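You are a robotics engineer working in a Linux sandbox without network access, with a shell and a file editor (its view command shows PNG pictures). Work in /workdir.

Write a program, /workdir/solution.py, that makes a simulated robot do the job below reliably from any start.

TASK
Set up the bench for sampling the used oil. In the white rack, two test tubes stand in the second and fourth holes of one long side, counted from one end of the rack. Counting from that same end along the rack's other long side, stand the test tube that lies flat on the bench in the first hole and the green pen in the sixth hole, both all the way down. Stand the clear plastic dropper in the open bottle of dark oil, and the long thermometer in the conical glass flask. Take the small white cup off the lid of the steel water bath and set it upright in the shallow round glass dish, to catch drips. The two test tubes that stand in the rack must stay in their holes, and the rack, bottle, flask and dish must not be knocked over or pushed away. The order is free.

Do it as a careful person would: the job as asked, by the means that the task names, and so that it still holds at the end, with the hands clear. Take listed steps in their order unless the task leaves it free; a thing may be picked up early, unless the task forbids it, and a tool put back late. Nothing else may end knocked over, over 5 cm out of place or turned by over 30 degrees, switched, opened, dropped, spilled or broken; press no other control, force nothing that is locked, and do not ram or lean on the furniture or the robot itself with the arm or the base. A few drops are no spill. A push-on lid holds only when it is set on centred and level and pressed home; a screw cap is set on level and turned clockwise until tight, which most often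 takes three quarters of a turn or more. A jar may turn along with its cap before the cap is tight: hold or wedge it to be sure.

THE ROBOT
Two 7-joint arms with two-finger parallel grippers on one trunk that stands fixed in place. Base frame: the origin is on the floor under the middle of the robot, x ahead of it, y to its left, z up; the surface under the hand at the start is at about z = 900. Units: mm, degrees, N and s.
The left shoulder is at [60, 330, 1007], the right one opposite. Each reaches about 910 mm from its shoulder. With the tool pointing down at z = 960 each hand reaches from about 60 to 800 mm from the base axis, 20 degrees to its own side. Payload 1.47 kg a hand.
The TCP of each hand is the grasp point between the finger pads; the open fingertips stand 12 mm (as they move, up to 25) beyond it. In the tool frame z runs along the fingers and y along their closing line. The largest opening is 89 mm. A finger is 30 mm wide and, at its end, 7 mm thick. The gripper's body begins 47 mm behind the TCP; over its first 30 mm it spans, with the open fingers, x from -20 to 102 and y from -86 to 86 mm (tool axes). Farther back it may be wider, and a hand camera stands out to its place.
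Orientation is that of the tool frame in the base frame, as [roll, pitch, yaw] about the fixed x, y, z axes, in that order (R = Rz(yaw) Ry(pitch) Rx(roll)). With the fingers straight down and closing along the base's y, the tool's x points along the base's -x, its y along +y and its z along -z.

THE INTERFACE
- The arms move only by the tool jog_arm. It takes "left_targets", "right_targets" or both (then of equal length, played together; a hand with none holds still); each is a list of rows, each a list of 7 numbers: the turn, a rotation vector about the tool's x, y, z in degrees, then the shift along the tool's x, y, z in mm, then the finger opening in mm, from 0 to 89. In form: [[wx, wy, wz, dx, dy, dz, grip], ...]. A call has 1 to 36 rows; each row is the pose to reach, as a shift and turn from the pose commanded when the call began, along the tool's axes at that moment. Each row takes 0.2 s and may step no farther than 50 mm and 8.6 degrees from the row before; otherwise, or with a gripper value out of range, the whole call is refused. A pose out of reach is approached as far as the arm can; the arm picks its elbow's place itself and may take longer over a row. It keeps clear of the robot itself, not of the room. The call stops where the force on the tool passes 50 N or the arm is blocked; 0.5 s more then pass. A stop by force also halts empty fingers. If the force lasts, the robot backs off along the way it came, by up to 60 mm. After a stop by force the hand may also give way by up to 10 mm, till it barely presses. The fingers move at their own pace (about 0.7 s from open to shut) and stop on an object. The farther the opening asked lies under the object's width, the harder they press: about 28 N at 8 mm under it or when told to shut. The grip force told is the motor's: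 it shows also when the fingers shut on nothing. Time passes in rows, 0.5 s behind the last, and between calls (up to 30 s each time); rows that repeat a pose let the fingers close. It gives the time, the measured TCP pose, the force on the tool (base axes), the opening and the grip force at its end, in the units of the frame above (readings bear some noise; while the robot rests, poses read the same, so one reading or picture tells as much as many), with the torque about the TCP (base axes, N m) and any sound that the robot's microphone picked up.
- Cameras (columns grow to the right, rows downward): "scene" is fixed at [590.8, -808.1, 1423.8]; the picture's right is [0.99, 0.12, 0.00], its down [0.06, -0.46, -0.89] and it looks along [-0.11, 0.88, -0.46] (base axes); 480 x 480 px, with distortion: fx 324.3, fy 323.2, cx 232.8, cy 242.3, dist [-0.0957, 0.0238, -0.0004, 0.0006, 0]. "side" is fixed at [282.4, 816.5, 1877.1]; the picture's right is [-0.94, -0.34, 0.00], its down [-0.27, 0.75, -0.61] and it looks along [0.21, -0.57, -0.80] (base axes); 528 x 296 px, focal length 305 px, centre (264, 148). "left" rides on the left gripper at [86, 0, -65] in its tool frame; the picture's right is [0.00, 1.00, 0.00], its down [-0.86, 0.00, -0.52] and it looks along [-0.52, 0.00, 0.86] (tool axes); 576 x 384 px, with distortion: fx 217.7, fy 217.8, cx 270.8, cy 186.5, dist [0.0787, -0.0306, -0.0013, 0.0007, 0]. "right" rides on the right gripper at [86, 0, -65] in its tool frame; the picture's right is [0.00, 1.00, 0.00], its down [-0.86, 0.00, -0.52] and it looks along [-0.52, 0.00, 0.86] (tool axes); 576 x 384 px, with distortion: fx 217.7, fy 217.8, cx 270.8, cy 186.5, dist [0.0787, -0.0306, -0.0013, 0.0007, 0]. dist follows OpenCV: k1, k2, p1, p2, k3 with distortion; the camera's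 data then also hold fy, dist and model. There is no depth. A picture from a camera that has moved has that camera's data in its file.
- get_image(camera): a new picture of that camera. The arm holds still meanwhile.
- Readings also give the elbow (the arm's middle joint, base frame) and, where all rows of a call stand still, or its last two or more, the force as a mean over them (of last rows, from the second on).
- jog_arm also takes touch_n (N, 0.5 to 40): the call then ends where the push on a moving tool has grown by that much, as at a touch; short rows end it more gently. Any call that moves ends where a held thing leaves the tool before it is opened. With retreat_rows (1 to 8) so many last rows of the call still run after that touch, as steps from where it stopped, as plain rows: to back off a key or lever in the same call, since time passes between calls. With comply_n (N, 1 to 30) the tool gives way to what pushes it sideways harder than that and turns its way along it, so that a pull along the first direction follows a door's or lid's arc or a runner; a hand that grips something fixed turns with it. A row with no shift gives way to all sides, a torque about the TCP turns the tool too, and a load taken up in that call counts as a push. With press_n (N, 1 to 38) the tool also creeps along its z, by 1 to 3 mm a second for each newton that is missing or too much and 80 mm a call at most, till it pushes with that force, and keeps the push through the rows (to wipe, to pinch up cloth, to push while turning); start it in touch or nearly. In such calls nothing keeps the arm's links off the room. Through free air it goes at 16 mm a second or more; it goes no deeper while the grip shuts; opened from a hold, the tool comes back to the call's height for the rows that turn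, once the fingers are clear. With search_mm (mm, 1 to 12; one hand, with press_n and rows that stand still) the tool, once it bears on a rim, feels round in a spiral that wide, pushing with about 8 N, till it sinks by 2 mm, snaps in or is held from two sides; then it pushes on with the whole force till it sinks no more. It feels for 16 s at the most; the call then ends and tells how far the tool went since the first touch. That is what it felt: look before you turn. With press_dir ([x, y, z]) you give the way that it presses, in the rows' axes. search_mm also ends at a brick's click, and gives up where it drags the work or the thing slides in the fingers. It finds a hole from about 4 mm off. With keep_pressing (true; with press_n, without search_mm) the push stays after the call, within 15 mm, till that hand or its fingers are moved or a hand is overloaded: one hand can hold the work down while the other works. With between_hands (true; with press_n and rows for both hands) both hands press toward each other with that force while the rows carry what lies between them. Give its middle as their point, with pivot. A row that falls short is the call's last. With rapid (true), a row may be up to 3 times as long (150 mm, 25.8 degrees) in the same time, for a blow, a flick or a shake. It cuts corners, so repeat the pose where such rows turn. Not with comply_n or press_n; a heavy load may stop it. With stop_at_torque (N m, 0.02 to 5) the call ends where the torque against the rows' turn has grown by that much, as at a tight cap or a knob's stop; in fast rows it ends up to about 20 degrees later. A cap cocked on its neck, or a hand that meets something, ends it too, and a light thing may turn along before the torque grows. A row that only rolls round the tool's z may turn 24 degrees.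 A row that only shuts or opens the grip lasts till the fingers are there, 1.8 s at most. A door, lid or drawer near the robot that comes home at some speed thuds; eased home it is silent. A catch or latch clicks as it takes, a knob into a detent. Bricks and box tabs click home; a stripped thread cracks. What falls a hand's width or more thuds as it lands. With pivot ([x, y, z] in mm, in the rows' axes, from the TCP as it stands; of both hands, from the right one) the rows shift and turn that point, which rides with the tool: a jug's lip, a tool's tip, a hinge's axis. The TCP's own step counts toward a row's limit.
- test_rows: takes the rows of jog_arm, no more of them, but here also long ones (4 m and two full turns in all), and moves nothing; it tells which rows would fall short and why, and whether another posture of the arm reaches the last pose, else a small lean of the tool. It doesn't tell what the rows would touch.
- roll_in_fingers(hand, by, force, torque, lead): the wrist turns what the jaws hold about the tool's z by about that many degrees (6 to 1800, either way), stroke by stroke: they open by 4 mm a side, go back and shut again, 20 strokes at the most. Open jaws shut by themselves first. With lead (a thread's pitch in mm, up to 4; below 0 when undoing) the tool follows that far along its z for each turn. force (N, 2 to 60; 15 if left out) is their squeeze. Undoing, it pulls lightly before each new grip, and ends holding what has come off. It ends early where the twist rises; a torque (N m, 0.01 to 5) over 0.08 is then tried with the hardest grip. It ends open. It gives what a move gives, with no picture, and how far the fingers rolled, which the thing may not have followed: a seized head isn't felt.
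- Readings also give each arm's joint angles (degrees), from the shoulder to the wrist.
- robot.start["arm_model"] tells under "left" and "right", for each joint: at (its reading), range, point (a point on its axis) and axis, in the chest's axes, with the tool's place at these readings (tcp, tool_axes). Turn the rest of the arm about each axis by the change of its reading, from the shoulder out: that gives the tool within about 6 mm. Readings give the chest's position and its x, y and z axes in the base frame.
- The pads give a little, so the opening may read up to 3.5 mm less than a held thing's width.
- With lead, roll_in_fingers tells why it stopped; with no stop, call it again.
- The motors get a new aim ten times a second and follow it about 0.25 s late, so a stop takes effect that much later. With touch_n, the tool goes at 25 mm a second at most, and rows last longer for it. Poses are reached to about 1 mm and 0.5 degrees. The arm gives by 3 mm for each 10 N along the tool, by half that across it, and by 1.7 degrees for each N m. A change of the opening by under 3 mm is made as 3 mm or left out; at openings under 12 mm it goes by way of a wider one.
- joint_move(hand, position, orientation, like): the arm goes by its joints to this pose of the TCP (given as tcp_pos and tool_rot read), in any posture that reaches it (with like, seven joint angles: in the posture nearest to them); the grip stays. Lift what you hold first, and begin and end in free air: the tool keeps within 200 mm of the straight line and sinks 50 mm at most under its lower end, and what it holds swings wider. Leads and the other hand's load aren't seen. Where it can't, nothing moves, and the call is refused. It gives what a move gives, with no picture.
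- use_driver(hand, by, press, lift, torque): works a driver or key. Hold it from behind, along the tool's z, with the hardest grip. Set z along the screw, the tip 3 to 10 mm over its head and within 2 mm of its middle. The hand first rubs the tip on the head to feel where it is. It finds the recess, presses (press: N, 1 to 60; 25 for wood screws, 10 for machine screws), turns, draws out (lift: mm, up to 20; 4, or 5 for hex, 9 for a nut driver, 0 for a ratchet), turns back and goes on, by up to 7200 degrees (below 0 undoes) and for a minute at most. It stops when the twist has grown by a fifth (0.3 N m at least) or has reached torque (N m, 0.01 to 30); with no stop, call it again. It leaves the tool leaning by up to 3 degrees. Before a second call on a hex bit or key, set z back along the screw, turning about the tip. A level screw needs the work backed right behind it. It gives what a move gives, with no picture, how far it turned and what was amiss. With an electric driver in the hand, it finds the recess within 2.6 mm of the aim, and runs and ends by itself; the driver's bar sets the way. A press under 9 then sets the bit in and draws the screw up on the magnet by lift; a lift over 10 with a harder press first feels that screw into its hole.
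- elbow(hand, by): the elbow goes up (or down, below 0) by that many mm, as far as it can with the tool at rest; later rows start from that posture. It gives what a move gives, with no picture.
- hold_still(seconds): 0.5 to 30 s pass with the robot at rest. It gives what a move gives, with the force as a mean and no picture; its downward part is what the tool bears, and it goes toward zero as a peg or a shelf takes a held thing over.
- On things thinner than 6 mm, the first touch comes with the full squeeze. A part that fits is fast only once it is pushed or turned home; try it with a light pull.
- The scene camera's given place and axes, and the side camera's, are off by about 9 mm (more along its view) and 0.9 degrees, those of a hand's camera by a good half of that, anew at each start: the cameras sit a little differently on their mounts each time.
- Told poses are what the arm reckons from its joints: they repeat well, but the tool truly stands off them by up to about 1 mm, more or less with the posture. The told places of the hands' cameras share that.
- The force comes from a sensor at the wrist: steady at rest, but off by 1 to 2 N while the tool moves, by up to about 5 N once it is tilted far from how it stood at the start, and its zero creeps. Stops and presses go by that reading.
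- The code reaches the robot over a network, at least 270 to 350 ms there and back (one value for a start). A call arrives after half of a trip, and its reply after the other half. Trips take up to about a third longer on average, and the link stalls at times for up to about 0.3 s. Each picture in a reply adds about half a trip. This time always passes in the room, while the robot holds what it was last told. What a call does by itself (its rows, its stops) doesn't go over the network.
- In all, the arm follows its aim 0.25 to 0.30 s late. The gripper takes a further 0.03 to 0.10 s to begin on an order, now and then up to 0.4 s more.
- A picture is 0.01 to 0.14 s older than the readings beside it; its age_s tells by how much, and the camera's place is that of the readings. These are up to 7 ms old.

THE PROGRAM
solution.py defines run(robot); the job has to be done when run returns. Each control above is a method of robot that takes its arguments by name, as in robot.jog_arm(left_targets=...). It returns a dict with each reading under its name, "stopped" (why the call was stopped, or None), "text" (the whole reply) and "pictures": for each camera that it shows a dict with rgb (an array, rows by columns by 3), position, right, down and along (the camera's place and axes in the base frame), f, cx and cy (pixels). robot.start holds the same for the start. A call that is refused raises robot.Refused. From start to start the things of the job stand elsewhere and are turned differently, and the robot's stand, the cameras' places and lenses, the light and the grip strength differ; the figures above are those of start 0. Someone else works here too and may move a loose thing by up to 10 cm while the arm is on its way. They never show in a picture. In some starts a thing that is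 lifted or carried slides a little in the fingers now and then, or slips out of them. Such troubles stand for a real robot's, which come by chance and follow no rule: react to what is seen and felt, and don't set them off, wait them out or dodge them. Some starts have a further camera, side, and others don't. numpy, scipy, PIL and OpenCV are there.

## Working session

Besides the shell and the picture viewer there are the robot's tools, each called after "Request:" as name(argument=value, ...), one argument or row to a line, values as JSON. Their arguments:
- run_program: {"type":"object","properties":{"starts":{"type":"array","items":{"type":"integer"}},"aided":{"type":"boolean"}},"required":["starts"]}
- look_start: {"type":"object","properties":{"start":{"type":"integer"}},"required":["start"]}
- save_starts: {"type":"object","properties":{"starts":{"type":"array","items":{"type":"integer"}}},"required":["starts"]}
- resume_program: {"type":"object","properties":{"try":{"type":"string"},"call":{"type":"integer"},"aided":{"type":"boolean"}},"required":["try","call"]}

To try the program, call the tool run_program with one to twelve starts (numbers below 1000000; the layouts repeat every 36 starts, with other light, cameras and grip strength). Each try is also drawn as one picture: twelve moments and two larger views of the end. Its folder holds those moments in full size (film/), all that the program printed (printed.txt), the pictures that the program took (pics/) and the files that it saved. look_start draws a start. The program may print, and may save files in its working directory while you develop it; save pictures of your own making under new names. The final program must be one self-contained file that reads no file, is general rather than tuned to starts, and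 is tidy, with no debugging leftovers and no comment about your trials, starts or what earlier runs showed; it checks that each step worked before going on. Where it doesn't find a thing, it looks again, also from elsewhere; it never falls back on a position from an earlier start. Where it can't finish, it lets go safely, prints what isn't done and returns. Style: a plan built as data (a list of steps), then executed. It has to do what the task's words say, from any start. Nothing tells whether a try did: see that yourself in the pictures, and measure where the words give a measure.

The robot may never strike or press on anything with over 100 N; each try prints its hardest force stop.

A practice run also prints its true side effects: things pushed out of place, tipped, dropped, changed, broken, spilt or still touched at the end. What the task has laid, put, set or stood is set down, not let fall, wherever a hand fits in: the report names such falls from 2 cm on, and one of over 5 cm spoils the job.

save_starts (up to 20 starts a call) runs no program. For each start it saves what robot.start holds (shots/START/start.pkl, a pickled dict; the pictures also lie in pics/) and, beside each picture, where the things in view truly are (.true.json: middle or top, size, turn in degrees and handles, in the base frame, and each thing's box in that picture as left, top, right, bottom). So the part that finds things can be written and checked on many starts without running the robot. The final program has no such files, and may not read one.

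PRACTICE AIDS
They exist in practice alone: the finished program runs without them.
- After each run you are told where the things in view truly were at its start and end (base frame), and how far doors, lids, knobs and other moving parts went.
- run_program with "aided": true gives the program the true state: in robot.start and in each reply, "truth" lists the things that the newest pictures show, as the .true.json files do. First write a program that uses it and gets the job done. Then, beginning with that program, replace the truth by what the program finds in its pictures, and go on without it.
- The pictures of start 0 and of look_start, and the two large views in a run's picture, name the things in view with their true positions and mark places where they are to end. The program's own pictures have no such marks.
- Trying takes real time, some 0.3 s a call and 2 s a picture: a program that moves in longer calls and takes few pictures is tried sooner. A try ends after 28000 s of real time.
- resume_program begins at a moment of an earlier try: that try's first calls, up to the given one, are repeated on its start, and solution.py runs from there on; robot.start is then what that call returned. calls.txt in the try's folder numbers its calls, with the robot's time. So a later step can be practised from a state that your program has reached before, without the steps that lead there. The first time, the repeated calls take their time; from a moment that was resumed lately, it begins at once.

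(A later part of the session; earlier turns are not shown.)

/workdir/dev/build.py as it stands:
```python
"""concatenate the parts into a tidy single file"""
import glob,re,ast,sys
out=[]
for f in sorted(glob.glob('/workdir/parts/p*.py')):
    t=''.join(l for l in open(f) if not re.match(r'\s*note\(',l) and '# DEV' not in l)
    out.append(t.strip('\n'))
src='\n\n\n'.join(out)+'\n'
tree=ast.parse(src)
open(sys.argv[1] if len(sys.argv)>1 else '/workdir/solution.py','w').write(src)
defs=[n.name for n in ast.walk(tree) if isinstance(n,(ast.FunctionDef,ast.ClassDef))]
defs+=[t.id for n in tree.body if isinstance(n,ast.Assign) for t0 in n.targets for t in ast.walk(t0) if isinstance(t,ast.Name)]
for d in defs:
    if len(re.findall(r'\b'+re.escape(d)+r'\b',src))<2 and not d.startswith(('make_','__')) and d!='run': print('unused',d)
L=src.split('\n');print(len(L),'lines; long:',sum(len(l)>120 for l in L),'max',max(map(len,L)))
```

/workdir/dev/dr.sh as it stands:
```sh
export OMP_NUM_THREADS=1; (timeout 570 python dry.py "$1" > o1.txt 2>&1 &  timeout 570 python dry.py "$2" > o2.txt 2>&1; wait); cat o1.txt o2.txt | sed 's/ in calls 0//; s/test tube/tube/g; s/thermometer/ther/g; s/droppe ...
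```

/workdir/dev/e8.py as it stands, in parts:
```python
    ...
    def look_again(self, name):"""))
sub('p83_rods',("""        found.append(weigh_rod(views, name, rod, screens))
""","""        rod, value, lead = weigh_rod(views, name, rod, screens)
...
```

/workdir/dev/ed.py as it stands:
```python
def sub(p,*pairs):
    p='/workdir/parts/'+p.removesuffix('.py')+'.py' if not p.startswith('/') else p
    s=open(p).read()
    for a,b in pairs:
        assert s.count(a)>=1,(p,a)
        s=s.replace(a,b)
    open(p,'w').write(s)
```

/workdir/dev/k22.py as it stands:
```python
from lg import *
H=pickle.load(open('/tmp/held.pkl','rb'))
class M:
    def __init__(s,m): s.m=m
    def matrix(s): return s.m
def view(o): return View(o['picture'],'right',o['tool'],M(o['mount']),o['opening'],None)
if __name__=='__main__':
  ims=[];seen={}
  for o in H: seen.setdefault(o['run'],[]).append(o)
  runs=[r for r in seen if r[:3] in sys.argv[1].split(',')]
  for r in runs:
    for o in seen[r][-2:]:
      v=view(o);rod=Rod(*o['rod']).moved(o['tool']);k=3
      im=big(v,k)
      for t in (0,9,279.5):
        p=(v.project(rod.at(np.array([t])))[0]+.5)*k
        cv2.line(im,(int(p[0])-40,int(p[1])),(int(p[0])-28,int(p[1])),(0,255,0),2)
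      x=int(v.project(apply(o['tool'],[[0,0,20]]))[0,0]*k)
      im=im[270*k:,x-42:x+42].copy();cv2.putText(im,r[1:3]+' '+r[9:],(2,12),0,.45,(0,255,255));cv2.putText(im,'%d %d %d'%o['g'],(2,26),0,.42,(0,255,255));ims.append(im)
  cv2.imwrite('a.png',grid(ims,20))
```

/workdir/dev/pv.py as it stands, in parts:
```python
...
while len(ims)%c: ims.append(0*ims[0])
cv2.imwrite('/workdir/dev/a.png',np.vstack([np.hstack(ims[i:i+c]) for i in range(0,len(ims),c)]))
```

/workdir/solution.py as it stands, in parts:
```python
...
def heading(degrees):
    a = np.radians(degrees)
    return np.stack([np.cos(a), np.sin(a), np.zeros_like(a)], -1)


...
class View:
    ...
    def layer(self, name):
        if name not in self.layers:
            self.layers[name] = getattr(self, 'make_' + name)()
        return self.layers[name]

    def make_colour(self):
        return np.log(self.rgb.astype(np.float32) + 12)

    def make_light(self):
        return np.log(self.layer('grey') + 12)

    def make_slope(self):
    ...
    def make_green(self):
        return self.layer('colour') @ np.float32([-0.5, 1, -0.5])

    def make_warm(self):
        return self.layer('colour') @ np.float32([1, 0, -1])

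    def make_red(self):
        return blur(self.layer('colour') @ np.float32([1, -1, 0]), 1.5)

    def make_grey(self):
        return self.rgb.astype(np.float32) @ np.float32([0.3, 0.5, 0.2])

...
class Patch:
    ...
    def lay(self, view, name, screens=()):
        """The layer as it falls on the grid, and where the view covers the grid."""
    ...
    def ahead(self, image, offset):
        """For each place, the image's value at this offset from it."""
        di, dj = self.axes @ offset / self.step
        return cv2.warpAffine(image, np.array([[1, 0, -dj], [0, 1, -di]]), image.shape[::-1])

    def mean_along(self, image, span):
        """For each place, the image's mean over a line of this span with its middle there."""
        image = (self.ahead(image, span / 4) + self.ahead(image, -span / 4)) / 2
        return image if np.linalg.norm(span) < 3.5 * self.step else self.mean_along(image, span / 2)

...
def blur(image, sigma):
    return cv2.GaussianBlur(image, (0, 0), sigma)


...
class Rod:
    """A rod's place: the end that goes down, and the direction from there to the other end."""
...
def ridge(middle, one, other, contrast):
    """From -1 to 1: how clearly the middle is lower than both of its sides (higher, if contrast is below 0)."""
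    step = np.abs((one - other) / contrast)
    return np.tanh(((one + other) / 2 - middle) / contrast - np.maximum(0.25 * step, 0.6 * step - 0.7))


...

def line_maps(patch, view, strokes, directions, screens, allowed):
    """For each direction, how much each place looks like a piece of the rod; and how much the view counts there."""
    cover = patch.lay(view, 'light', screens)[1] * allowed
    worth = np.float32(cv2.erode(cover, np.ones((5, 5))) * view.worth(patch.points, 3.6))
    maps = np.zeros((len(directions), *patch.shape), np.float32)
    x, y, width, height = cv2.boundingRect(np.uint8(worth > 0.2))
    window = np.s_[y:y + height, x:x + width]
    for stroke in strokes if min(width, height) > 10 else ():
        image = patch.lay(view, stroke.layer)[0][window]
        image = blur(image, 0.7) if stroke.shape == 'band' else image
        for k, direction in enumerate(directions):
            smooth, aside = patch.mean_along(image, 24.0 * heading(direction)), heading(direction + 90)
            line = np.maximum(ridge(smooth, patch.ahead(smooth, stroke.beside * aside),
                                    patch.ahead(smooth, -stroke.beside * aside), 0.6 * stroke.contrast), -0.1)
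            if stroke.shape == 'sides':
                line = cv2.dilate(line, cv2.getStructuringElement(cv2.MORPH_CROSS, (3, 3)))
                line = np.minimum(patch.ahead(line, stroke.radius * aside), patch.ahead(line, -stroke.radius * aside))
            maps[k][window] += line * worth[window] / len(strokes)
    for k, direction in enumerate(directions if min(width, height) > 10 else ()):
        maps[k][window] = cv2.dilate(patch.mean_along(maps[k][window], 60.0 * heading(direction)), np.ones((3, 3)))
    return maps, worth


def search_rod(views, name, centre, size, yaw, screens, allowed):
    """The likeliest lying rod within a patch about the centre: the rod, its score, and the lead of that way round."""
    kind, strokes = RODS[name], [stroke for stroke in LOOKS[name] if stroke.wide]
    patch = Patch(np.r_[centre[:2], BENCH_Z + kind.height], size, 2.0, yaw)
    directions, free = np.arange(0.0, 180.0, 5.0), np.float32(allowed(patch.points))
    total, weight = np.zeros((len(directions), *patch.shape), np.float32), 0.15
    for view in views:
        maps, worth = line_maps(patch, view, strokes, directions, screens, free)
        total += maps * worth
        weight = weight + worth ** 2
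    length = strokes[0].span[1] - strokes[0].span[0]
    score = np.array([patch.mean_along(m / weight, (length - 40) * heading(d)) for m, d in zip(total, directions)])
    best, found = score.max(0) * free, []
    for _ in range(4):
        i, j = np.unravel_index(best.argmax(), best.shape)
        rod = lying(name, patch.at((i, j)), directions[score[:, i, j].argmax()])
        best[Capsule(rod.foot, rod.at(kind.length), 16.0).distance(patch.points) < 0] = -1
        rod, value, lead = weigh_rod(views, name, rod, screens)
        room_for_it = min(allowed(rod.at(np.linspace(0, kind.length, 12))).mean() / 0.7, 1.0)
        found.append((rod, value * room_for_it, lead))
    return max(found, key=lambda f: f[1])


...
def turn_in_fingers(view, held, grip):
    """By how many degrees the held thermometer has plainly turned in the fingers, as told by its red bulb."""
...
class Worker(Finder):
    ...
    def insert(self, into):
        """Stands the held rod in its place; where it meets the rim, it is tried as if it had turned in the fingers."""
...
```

View /workdir/runs/043_start591/pics/108_left.png

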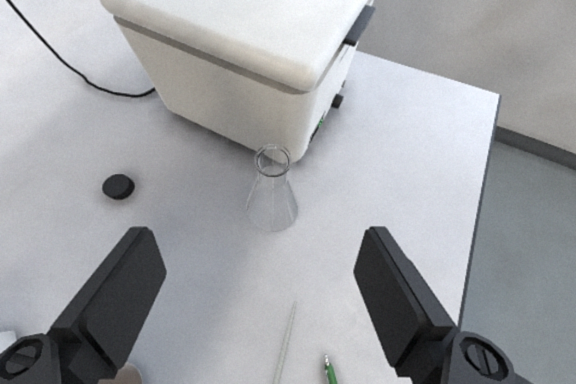

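```bash
cd /workdir; sed -n 205,228p runs/043_start580/calls.txt | tr '\n' '|'; ls runs/043_start580/pics | grep png | sed -n 30,46p | tr '\n' ' '; ls runs/043_start580/film; cat parts/p4_calib.py | sed -n 1,125p; cat parts/p81_bench.py parts/p82_rings.py
```

```text
205 432.4 s joint_move|206 432.9 s get_image|207 438.2 s jog_arm|208 439.9 s joint_move|209 441.6 s joint_move|210 442.1 s get_image|211 443.8 s jog_arm|212 444.3 s get_image|213 445.8 s jog_arm|214 448.7 s jog_arm|215 450.1 s jog_arm|216 452.0 s jog_arm|217 455.0 s joint_move|218 456.7 s joint_move|219 458.6 s joint_move|220 460.6 s hold_still|221 462.5 s jog_arm|222 464.5 s joint_move|223 465.1 s get_image|224 467.7 s joint_move|225 469.6 s joint_move|226 471.5 s joint_move|227 472.0 s get_image|228 475.0 s joint_move|180_right.png 186_right.png 201_right.png 208_right.png 210_right.png 221_right.png 225_right.png 234_right.png 243_left.png 247_left.png 249_left.png 261_left.png 265_left.png 271_left.png 274_left.png 277_left.png 280_left.png 00_0s.png
01_23s.png
02_59s.png
03_82s.png
04_144s.png
05_190s.png
06_264s.png
07_357s.png
08_503s.png
09_634s.png
10_828s.png
11_876s.png
# ---------------------------------------------------------------- the rack, and the hand cameras' true places

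RACK_SIZE = (192.0, 68.0)
HOLE_LEVEL = 973.5  # the middle of the top plate
HOLE_RADIUS = 9.5
HOLES = np.array([[30.0 * (k - 2.5), side * 16.0, 0.0] for side in (-1, 1) for k in range(6)])


def finger_outline():
    """Points on the outline of the open fingers, with tangents and outward directions (tool frame)."""
    inner, outer, tip = 44.35, 51.0, 12.2
    edges = (((14.3, inner + 1.5, tip), (14.3, outer - 1.5, tip), (0, 0, 1), 4),
             ((12, inner, tip), (-12, inner, tip), (0, -1, 0.5), 12),
             ((-15, inner, tip - 5), (-15, inner, tip - 36), (0, -1, 0), 14),
             ((15, outer, tip - 3), (15, outer, tip - 20), (0, 1, 0), 10))
    rows = [(p * flip, unit(np.subtract(b, a)) * flip, np.array(out) * flip)
            for flip in (np.array([1, 1, 1]), np.array([1, -1, 1])) for a, b, out, n in edges
            for p in np.linspace(a, b, n)]
    return [np.array(column) for column in zip(*rows)]


def fit_mount_to_fingers(view):
    """Finds the camera's shift on its mount from how the open fingers show in a picture."""
    points, tangents, outward = finger_outline()
    mount, best = view.mount, np.zeros(3)
    for span, step, pixels in (((14, 14, 28), 2.0, 3.0), ((3, 3, 5), 0.7, 1.5)):
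        shifts = np.stack(np.meshgrid(*[np.arange(-s, s + 0.1, step) for s in span]), -1).reshape(-1, 3) + best
        camera = mount.matrix(np.zeros(6))
        normal = Trace(view, points, tangents, outward, 2, 'edge', camera).normal
        at = view.project(points - (shifts @ camera[:3, :3].T)[:, None], camera)
        bright, dark = view.read('light', at + pixels * normal), view.read('light', at - pixels * normal)
        best = shifts[np.clip(bright - dark, -0.3, 0.7).mean(1).argmax()]
    mount.change = np.r_[best, 0, 0, 0]
    mount.fingers = Trace(view, points, tangents, outward, 3, 'edge', mount.matrix())
    refit_mounts([mount])


def refit_mounts(mounts):
    """Fits the mounts to the fingers' outlines and to all sightings of the rack's holes.

    Gives the rack's frame for each run of sightings."""
    outline = finger_outline()[0]
    runs = {}
    for mount in mounts:
        for run, frame, _, _, _ in mount.sightings:
            runs.setdefault(run, frame)

    def frames(x):
        moves = x[7 * len(mounts):].reshape(-1, 3)
        return {run: frame @ pose(turn(UP, m[2]), [m[0], m[1], 0]) for (run, frame), m in zip(runs.items(), moves)}

    def hole_misses(x):
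        racks = frames(x)
        return [((view.project(apply(racks[run], HOLES), view.tool @ mount.matrix(x[7 * k:7 * k + 6])) - pixels)
                 * good[:, None]).ravel()
                for k, mount in enumerate(mounts) for run, _, view, pixels, good in mount.sightings]

    def misses(x):
        out = hole_misses(x)
        for k, mount in enumerate(mounts):
            change, spread = x[7 * k:7 * k + 6], x[7 * k + 6]
            weight = 0.4 * np.clip(mount.fingers.strength / 8, 0, 1)
            out += [(mount.fingers.misses(outline, mount.matrix(change)) + spread) * weight,
                    change / [30, 30, 30, 1, 1, 1] * (0.5 if mount.sightings else 3.0), [spread * 0.3]]
        return np.concatenate(out)

    start = np.concatenate([np.r_[mount.change, 0] for mount in mounts] + [np.zeros(3 * len(runs))])
    x = least_squares(misses, start, loss='soft_l1', f_scale=0.4, diff_step=None, x_scale='jac').x
    for k, mount in enumerate(mounts):
        mount.change = x[7 * k:7 * k + 6]
    return frames(x)


def hole_map(patch, view):
    """How much each place of the patch looks like a hole in a bright plate, and how much the view counts there."""
    light, cover = patch.lay(view, 'light')
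    di, dj = slopes(blur(light, 0.8 / patch.step))
    size = np.hypot(di, dj) + 0.012 * patch.step
    n = int(HOLE_RADIUS / patch.step) + 3
    i, j = np.indices((2 * n + 1, 2 * n + 1)) - n
    r = np.maximum(np.hypot(i, j), 1e-6)
    ring = np.exp(-0.5 * ((r * patch.step - HOLE_RADIUS + 0.5) / 1.3) ** 2)
    ring /= ring.sum()
    score = correlate(di / size * cover, ring * i / r) + correlate(dj / size * cover, ring * j / r)
    worth = view.worth(patch.points, 2.8)
    return score * worth, correlate(cover, ring) * worth


def search_rack(views, centre, size, yaws):
    """The best place and turn of the twelve holes about the centre: the rack's frame and its score."""
    patch = Patch(np.r_[centre[:2], HOLE_LEVEL], size + 240, 1.5 if size < 400 else 2.5)
    maps = [hole_map(patch, view) for view in views]
    holes = sum(m[0] for m in maps) / (sum(m[1] for m in maps) + 0.15)
    beyond = np.array([[end * 105.0, side * 16.0, 0] for end in (-1, 1) for side in (-1, 1)])
    best = (-1.0, None)
    for yaw in yaws:
        total = sum(weight * patch.ahead(holes, turn(UP, yaw) @ point)
                    for points, weight in ((HOLES, 1.0), (beyond, -0.5)) for point in points)
        place, score = patch.highest(total / 12, 120)
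        best = max(best, (score, pose(turn(UP, yaw), place)), key=lambda b: b[0])
    return best[1], best[0]


def sight_holes(view, frame):
    """Pixels of the holes' middles in a view, given the rack's frame to a few mm, and which are sure."""
    outward, tangents = circle(28)
    middles = apply(frame, HOLES)
    good = np.zeros(12, bool)
    for k, middle in enumerate(middles):
        for reach in (4.0, 2.0):
            pixels = max(1.5, reach / view.grain(middle))
            trace = Trace(view, middle + HOLE_RADIUS * outward, tangents, outward, pixels, 'edge', layer='light')
            found = onto_level(view.rays(trace.pixels), view.camera, HOLE_LEVEL) - middle
            off = np.linalg.norm(found, axis=1) - HOLE_RADIUS
            weight = np.clip(trace.strength / 0.008, 0, 1) * trace.seen
            design, fit = np.c_[outward[:, :2], np.ones(28)], np.zeros(3)
            for _ in range(6):
                w = weight / (1 + ((off - design @ fit) / 0.7) ** 2)
                fit = np.linalg.solve(design.T @ (w[:, None] * design) + np.diag([0.05, 0.05, 1]), design.T @ (w * off))
            middle += [fit[0], fit[1], 0]
        good[k] = w.sum() > 14 and trace.seen.mean() > 0.9
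    return view.project(middles), good
# ---------------------------------------------------------------- finding the bench

# Dark lines of the furniture (bench frame): from, to, and the way to the brighter ground beside them.
FOOT_LINES = (((480, 297, 906), (880, 297, 906), (0, -16, 0)), ((620, -410, 904), (860, -410, 904), (0, 16, 0)))
LANDMARKS = (*FOOT_LINES, ((340, -756, 896), (560, -756, 896), (0, 10, 0)),
             ((335, 885, 930), (540, 830, 930), (0, -90, 0)), ((587, -565, 1066), (587, -500, 1066), (16, 0, 0)),
             *(((355, y, 300), (355, y, 800), (-25, side, 0)) for y in (520, -705) for side in (-45, 45)))
BATH_EDGES = (((460, 300, 912), (900, 300, 912)), ((455, 297, 1180), (900, 297, 1180)),
              ((458, 300, 912), (458, 300, 1180)), ((898, 299, 912), (898, 299, 1180)),
              ((455, 297, 1180), (455, 720, 1180)), ((455, 722, 1180), (655, 722, 1180)))


def furniture_line(frames, start, end):
    points = placed(frames, np.linspace([*start, 0], [*end, 0], 16))[..., :3]
    return points, unit(points[:, -1:] - points[:, :1])


def line_contrast(view, frames, start, end, beside):
    """How much darker than its side a line of the furniture shows, for each of the bench's frames (n, 4, 4)."""
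    points, tangents = furniture_line(frames, start, end)
    across = unit(np.cross(tangents, view.eye - points))
    across *= np.sign(across @ frames[0, :3, :3] @ beside)[..., None] * np.linalg.norm(beside)
    dark, bright = view.project(points), view.project(points + across)
    contrast = np.clip(view.read('light', bright) - view.read('light', dark), -0.25, 0.4)
    hidden = start[2] < 800 and apply(np.linalg.inv(frames[0]), view.eye)[0] > BENCH_EDGE - 20
    return (contrast * view.read('clear', dark) * view.read('clear', bright)).mean(1) * (not hidden)


def edge_evidence(view, points, tangents):
    """How clearly a picture has edges at these points and along these directions, from -1 to 1."""
    pixels = view.project(points)
    run = unit(view.project(points + tangents) - pixels)
    slope = view.read('slope', pixels)
    across, lengthwise = slope[..., 0] * run[..., 1] - slope[..., 1] * run[..., 0], (slope * run).sum(-1)
    return (np.abs(across) - np.abs(lengthwise)) / (np.linalg.norm(slope, axis=-1) + 0.015) * view.read('clear', pixels)


def front_edge(views):
    """The turn and the distance of the longest straight step from dark to bright at the bench's level."""
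    patch = Patch((300, 0, BENCH_Z), (1300, 1700), 5.0)
    di = dj = 0.0
    for view in views:
        light, cover = patch.lay(view, 'light')
        a, b = slopes(blur(light, 1.5))
        worth = cv2.erode(cover, np.ones((7, 7))) / (np.hypot(a, b) + 0.06) * (1.0 if view.hand else 0.3)
        di, dj = di + a * worth, dj + b * worth
    flat, best = patch.points[..., :2].reshape(-1, 2), (-np.inf, 0, 0)
    for yaw in np.arange(-70.0, 70.1, 0.25):
        inward, lengthwise = heading(yaw)[:2], heading(yaw + 90)[:2]
        votes = (di * inward[0] + dj * inward[1] - np.abs(di * lengthwise[0] + dj * lengthwise[1])).ravel()
        sums = np.histogram(flat @ inward, 140, (0, 700), weights=votes)[0]
        where, height = summit(ndimage.gaussian_filter1d(sums, 1.0))
        best = max(best, (height, yaw, 5 * where + 2.5))
    return best[1:]


def find_bench(views, earlier=None):
    """The bench's frame: its front edge gives the turn and the distance, the landmarks the place along it.

    With an earlier finding, it is only refined."""
    yaw, distance = front_edge(views)
    rotation = turn(UP, yaw)
    if earlier is None:
        shifts = np.arange(-700.0, 700.0, 4.0)
    else:
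        shifts = (apply(earlier, [600, 0, 0]) @ rotation)[1] + np.arange(-30.0, 30.0, 2.0)
    frames = np.array([pose(rotation, rotation @ [distance - BENCH_EDGE, y, 0]) for y in shifts])
    votes = sum(line_contrast(view, frames, *line) for view in views if view.hand for line in LANDMARKS)
    if earlier is None:
        edges = sum(edge_evidence(view, *furniture_line(frames, *edge)).mean(1)
                    for view in views for edge in BATH_EDGES)
        votes += 0.4 * ndimage.gaussian_filter1d(edges, 4.0)
    return frames[ndimage.gaussian_filter1d(votes, 1.5).argmax()]
# ---------------------------------------------------------------- finding round things by their rims

@dataclass(frozen=True)
class Ring:
    z: float
    radius: float
    beside: float       # how far to each side of the line the ground is sampled
    contrast: float     # by how much the line is typically darker than that


RINGS = {
    'bottle': (Ring(1015.0, 18.0, 5.0, 0.35),),
    'flask': (Ring(1041.0, 16.7, 2.6, 0.07), Ring(1043.0, 18.0, 5.5, 0.07)),
    'dish': (Ring(912.0, 42.5, 4.5, 0.05),),
    'cup on the lid': (Ring(1207.0, 13.5, 3.0, -0.12),),
    'cup': (Ring(923.0, 13.5, 3.0, -0.06),),
    'standing tube': (Ring(1053.0, 8.3, 2.4, 0.07),),
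}


def ridge(middle, one, other, contrast):
    """From -1 to 1: how clearly the middle is lower than both of its sides (higher, if contrast is below 0)."""
    step = np.abs((one - other) / contrast)
    return np.tanh(((one + other) / 2 - middle) / contrast - np.maximum(0.25 * step, 0.6 * step - 0.7))


def ring_map(patch, view, ring, screens=()):
    """How much each place of the patch looks like the middle of the ring, and how much the view counts there."""
    light, cover = patch.lay(view, 'light', screens)
    light = blur(light, max(0.6, 0.2 * ring.beside / patch.step))
    worth = cover * view.worth(patch.points, min(0.9 * ring.beside + 0.8, 4.5))
    ahead = patch.ahead
    outward = circle(24)[0]
    lines = [ridge(light, ahead(light, ring.beside * out), ahead(light, -ring.beside * out), ring.contrast)
             for out in outward[:12]]
    score = weight = 0.0
    for k, out in enumerate(outward):
        line = np.maximum(lines[k % 12], -0.4) - 0.7 * np.maximum(lines[(k + 6) % 12], 0)
        score, weight = score + ahead(line * worth, ring.radius * out), weight + ahead(worth, ring.radius * out)
    return score / 24, weight / 24


def fused(maps, step):
    """The weighted mean of several views' scores, which may disagree about a place by a few mm."""
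    slack = cv2.getStructuringElement(cv2.MORPH_ELLIPSE, (2 * int(4 / step) + 1,) * 2)
    total = sum((0.75 * cv2.dilate(score, slack) + 0.25 * score) * weight for score, weight in maps)
    return total / (sum(weight ** 2 for _, weight in maps) + 0.15)


def search_ring(views, name, centre, size, yaw=0.0, screens=(), allowed=None):
    """The likeliest middle of a thing's rim within a patch about the centre, and its score."""
    step, found = 1.0 if np.max(size) < 320 else 2.0, []
    for ring in RINGS[name]:
        border = ring.radius + ring.beside + 2 * step
        patch = Patch(np.r_[centre[:2], ring.z], np.add(size, 2 * border), step, yaw)
        score = fused([ring_map(patch, view, ring, screens) for view in views], step)
        if allowed is not None:
            score = np.where(allowed(patch.points), score, -1)
        found.append(patch.highest(score, border))
    return max(found, key=lambda f: f[1])


def find_standing_tubes(views, frame):
    """The rack with its holes counted from the end by the standing tubes, and by how much that reading leads."""
    rims = [search_ring(views, 'standing tube', hole, 22) for hole in apply(frame, HOLES)]
    readings = []
    for end, side in product((1, -1), (1, -1)):
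        pair = [rims[6 * (side > 0) + (k - 1 if end > 0 else 6 - k)] for k in (2, 4)]
        rack = Rack(frame @ pose(np.diag([end, end, 1]), 0), side * end)
        readings.append((pair[0][1] + pair[1][1], rack))
    readings.sort(key=lambda reading: -reading[0])
    return readings[0][1], readings[0][0] - readings[1][0]
```

View /workdir/runs/043_start580/film.png

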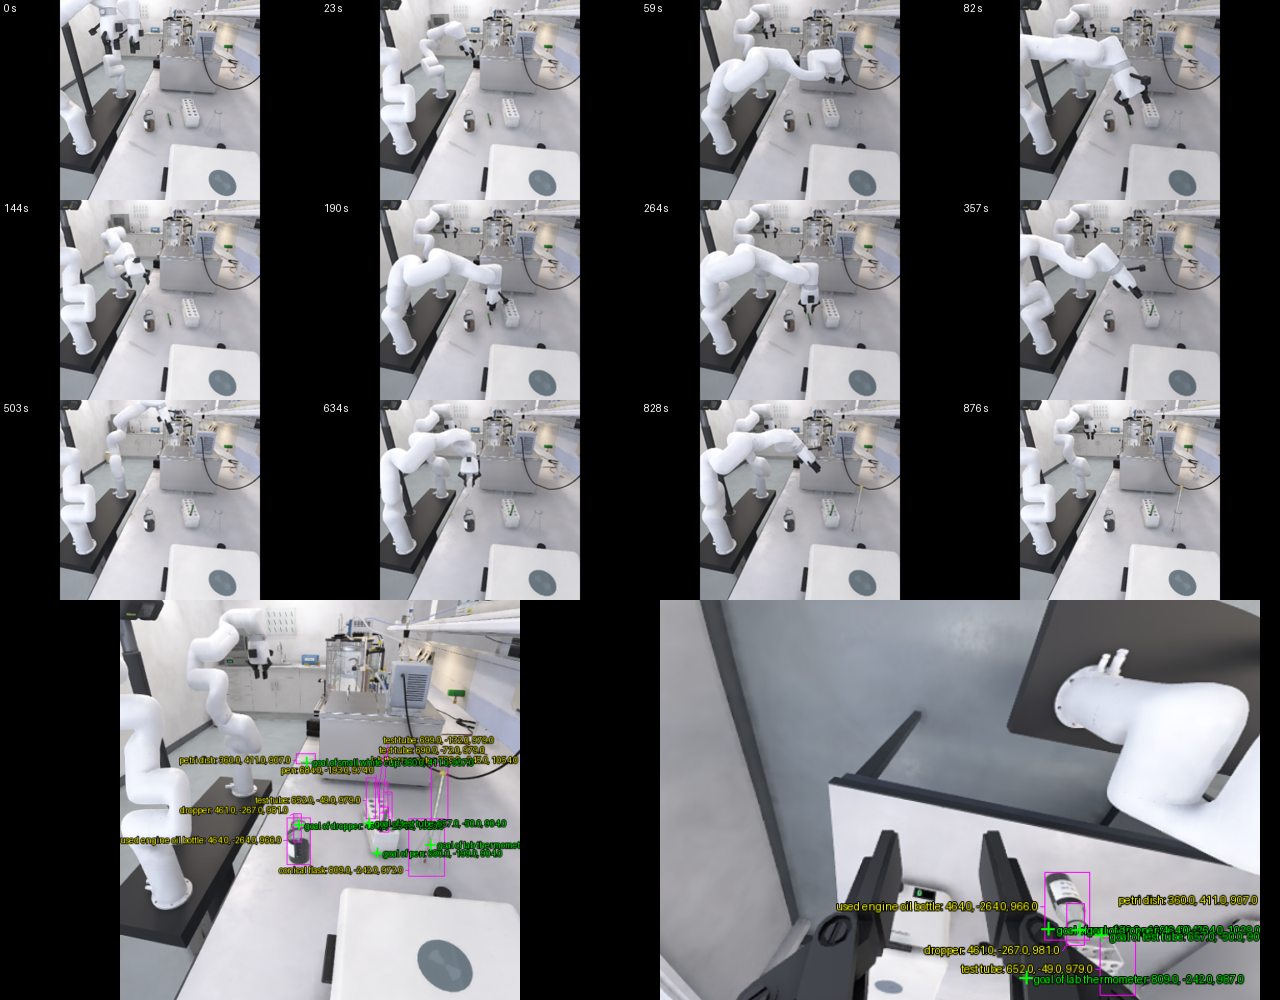

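```bash
cd /workdir/dev; grep -n "'colour'\|'grey'\|line_maps" ../parts/*.py | cut -c1-170; cat > /tmp/e2.py <<'E'
import sys;sys.path.insert(0,'/workdir/dev')
from ed import sub
sub('p3_view',("""    def make_colour(self):
        return np.log(self.rgb.astype(np.float32) + 12)

    def make_light(self):
        return np.log(self.layer('grey') + 12)
""","""    def tint(self, weights):
        return np.log(self.rgb.astype(np.float32) + 12) @ np.float32(weights)

    def make_light(self):
        return np.log(self.make_grey() + 12)
"""),
("self.layer('colour') @ np.float32([-0.5, 1, -0.5])","self.tint([-0.5, 1, -0.5])"),
("self.layer('colour') @ np.float32([1, 0, -1])","self.tint([1, 0, -1])"),
("self.layer('colour') @ np.float32([1, -1, 0])","self.tint([1, -1, 0])"))
sub('p83_rods',('''def line_maps(patch, view, strokes, directions, screens, allowed):
    """For each direction, how much each place looks like a piece of the rod; and how much the view counts there."""
    cover = patch.lay(view, 'light', screens)[1] * allowed
    worth = np.float32(cv2.erode(cover, np.ones((5, 5))) * view.worth(patch.points, 3.6))
    maps = np.zeros((len(directions), *patch.shape), np.float32)
    x, y, width, height = cv2.boundingRect(np.uint8(worth > 0.2))
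    window = np.s_[y:y + height, x:x + width]
    for stroke in strokes if min(width, height) > 10 else ():
        image = patch.lay(view, stroke.layer)[0][window]
        image = blur(image, 0.7) if stroke.shape == 'band' else image
        for k, direction in enumerate(directions):
            smooth, aside = patch.mean_along(image, 24.0 * heading(direction)), heading(direction + 90)
            line = np.maximum(ridge(smooth, patch.ahead(smooth, stroke.beside * aside),
                                    patch.ahead(smooth, -stroke.beside * aside), 0.6 * stroke.contrast), -0.1)
            if stroke.shape == 'sides':
                line = cv2.dilate(line, cv2.getStructuringElement(cv2.MORPH_CROSS, (3, 3)))
                line = np.minimum(patch.ahead(line, stroke.radius * aside), patch.ahead(line, -stroke.radius * aside))
            maps[k][window] += line * worth[window] / len(strokes)
    for k, direction in enumerate(directions if min(width, height) > 10 else ()):
        maps[k][window] = cv2.dilate(patch.mean_along(maps[k][window], 60.0 * heading(direction)), np.ones((3, 3)))
    return maps, worth
''','''def line_map(patch, image, stroke, direction):
    """How much each place of an image on the patch looks like a piece of this stroke, running in this direction."""
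    smooth, aside = patch.mean_along(image, 24.0 * heading(direction)), heading(direction + 90)
    line = np.maximum(ridge(smooth, patch.ahead(smooth, stroke.beside * aside),
                            patch.ahead(smooth, -stroke.beside * aside), 0.6 * stroke.contrast), -0.1)
    if stroke.shape != 'sides':
        return line
    line = cv2.dilate(line, cv2.getStructuringElement(cv2.MORPH_CROSS, (3, 3)))
    return np.minimum(patch.ahead(line, stroke.radius * aside), patch.ahead(line, -stroke.radius * aside))


def add_line_maps(maps, patch, view, strokes, directions, screens, allowed):
    """Adds to each direction's map how much each place looks like the rod; gives how much the view counts there."""
    cover = patch.lay(view, 'light', screens)[1] * allowed
    worth = np.float32(cv2.erode(cover, np.ones((5, 5))) * view.worth(patch.points, 3.6))
    x, y, width, height = cv2.boundingRect(np.uint8(worth > 0.2))
    window = np.s_[y:y + height, x:x + width]
    if min(width, height) > 10:
        images = [patch.lay(view, stroke.layer)[0][window] for stroke in strokes]
        images = [blur(image, 0.7) if stroke.shape == 'band' else image for image, stroke in zip(images, strokes)]
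        for total, direction in zip(maps, directions):
            lines = sum(line_map(patch, image, stroke, direction) * worth[window] / len(strokes)
                        for image, stroke in zip(images, strokes))
            lines = cv2.dilate(patch.mean_along(lines, 60.0 * heading(direction)), np.ones((3, 3)))
            total[window] += lines * worth[window]
    return worth
'''),
('''    total, weight = np.zeros((len(directions), *patch.shape), np.float32), 0.15
    for view in views:
        maps, worth = line_maps(patch, view, strokes, directions, screens, free)
        total += maps * worth
        weight = weight + worth ** 2
    length = strokes[0].span[1] - strokes[0].span[0]
    score = np.array([patch.mean_along(m / weight, (length - 40) * heading(d)) for m, d in zip(total, directions)])
''','''    score, weight = np.zeros((len(directions), *patch.shape), np.float32), 0.15
    for view in views:
        weight = weight + add_line_maps(score, patch, view, strokes, directions, screens, free) ** 2
    length = strokes[0].span[1] - strokes[0].span[0]
    for k, direction in enumerate(directions):
        score[k] = patch.mean_along(score[k] / weight, (length - 40) * heading(direction))
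'''))
E
python /tmp/e2.py; cd ..; python dev/build.py /tmp/v9.py; cd dev; export OMP_NUM_THREADS=1; (python mem.py /tmp/v9.py ../runs/043_start591 21 > o1.txt & python mem.py /tmp/v9.py ../runs/043_start580 21 > o2.txt; wait); cat o1.txt; tail -1 o2.txt; python mem.py /workdir/solution.py ../runs/043_start580 21 | tail -2
```

```text
../parts/p3_view.py:73:        return np.log(self.layer('grey') + 12)
../parts/p3_view.py:79:        return self.layer('colour') @ np.float32([-0.5, 1, -0.5])
../parts/p3_view.py:82:        return self.layer('colour') @ np.float32([1, 0, -1])
../parts/p3_view.py:85:        return blur(self.layer('colour') @ np.float32([1, -1, 0]), 1.5)
../parts/p3_view.py:225:    def __init__(self, view, points, tangents, outward, reach, kind, camera=None, layer='grey', sigma=0.8):
../parts/p83_rods.py:145:def line_maps(patch, view, strokes, directions, screens, allowed):
../parts/p83_rods.py:175:        maps, worth = line_maps(patch, view, strokes, directions, screens, free)
2511 lines; long: 0 max 120
import (94, 94)
bench (125, 130) 0.8s
survey (126, 133) 0.9s
rack (216, 234) 2.9s
bench2 (216, 216) 0.9s
bottle (215, 248) 4.1s
flask (213, 254) 9.2s
dish (213, 249) 4.7s
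pen (213, 260) 8.7s
thermometer (262, 262) 13.1s
dropper (262, 262) 9.1s
test tube (262, 262) 14.6s
19 [[683.85, 557.74, 973.5], [644.01, 342.25, 1015.0], [811.44, 113.97, 1041.0], [76.29, 548.26, 912.0], [537.13, 101.31, 905.0], [341.66, 298.07, 905.4], [329.53, 278.99, 906.5], [523.34, 526.11, 908.2]] [0.3435, 0.2476, 0.2091, 0.1836, 0.7818, 0.362, 0.4681, 0.3394]
19 [[683.35, -124.14, 973.5], [463.3, -266.3, 1015.0], [810.01, -246.82, 1043.0], [363.74, 407.96, 912.0], [564.8, -176.23, 905.0], [346.55, -25.87, 905.4], [450.66, -407.31, 906.5], [539.46, -39.06, 908.2]] [0.584, 0.3598, 0.3937, 0.3586, 0.8159, 0.7461, 0.7984, 0.6778]
test tube (330, 388) 15.9s
19 [[683.35, -124.14, 973.5], [463.3, -266.3, 1015.0], [810.01, -246.82, 1043.0], [363.74, 407.96, 912.0], [564.8, -176.23, 905.0], [346.55, -25.87, 905.4], [450.66, -407.31, 906.5], [539.46, -39.06, 908.2]] [0.584, 0.3598, 0.3937, 0.3586, 0.8159, 0.7461, 0.7984, 0.6778]
```

```bash
cd /workdir; python dev/build.py; python dev/unused.py; cp solution.py dev/bak/solution_v9.py; rm -rf dev/bak/ctx14_v9; cp -r parts dev/bak/ctx14_v9; cd dev; cat > /tmp/chk.py <<'E'
import sys;sys.path.insert(0,'/workdir/dev')
from k22 import *
R={}
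for o in H:
    if o['g'][2]: continue
    t=turn_in_fingers(view(o),Rod(*o['rod']),o['g'][0])
    if t: R.setdefault(o['run'],[]).append(t)
print(R)
E
python /tmp/chk.py; M=q G='SETB|follow' bash dr.sh "[15]" "[20]"
```

```text
2511 lines; long: 0 max 120
undefined set()
attrs never read set()
{'012_start362': [2.25], '022_start492': [2.5, 2.25], '023_start496': [-3.5, -3.5], '023_start503': [3.75, 3.75], '023_start572': [2.75, 3.0], '025_start508': [2.5, 2.5], '027_start516': [3.25, 3.25], '029_start527': [2.75, 2.5], '029_start535': [2.25], '029_start539': [2.25, 2.25], '030_start544': [2.75, 2.75], '030_start545': [2.25, 2.25], '030_start554': [2.75, 2.75], '033_start564': [2.5, 2.5], '039_start569': [3.25, 3.25], '039_start570': [3.25, 3.25], '039_start574': [11.25, 11.25]}

 15|real 38| ['v37', 't308']|
 20|real 30| ['v38', 't337']|
```

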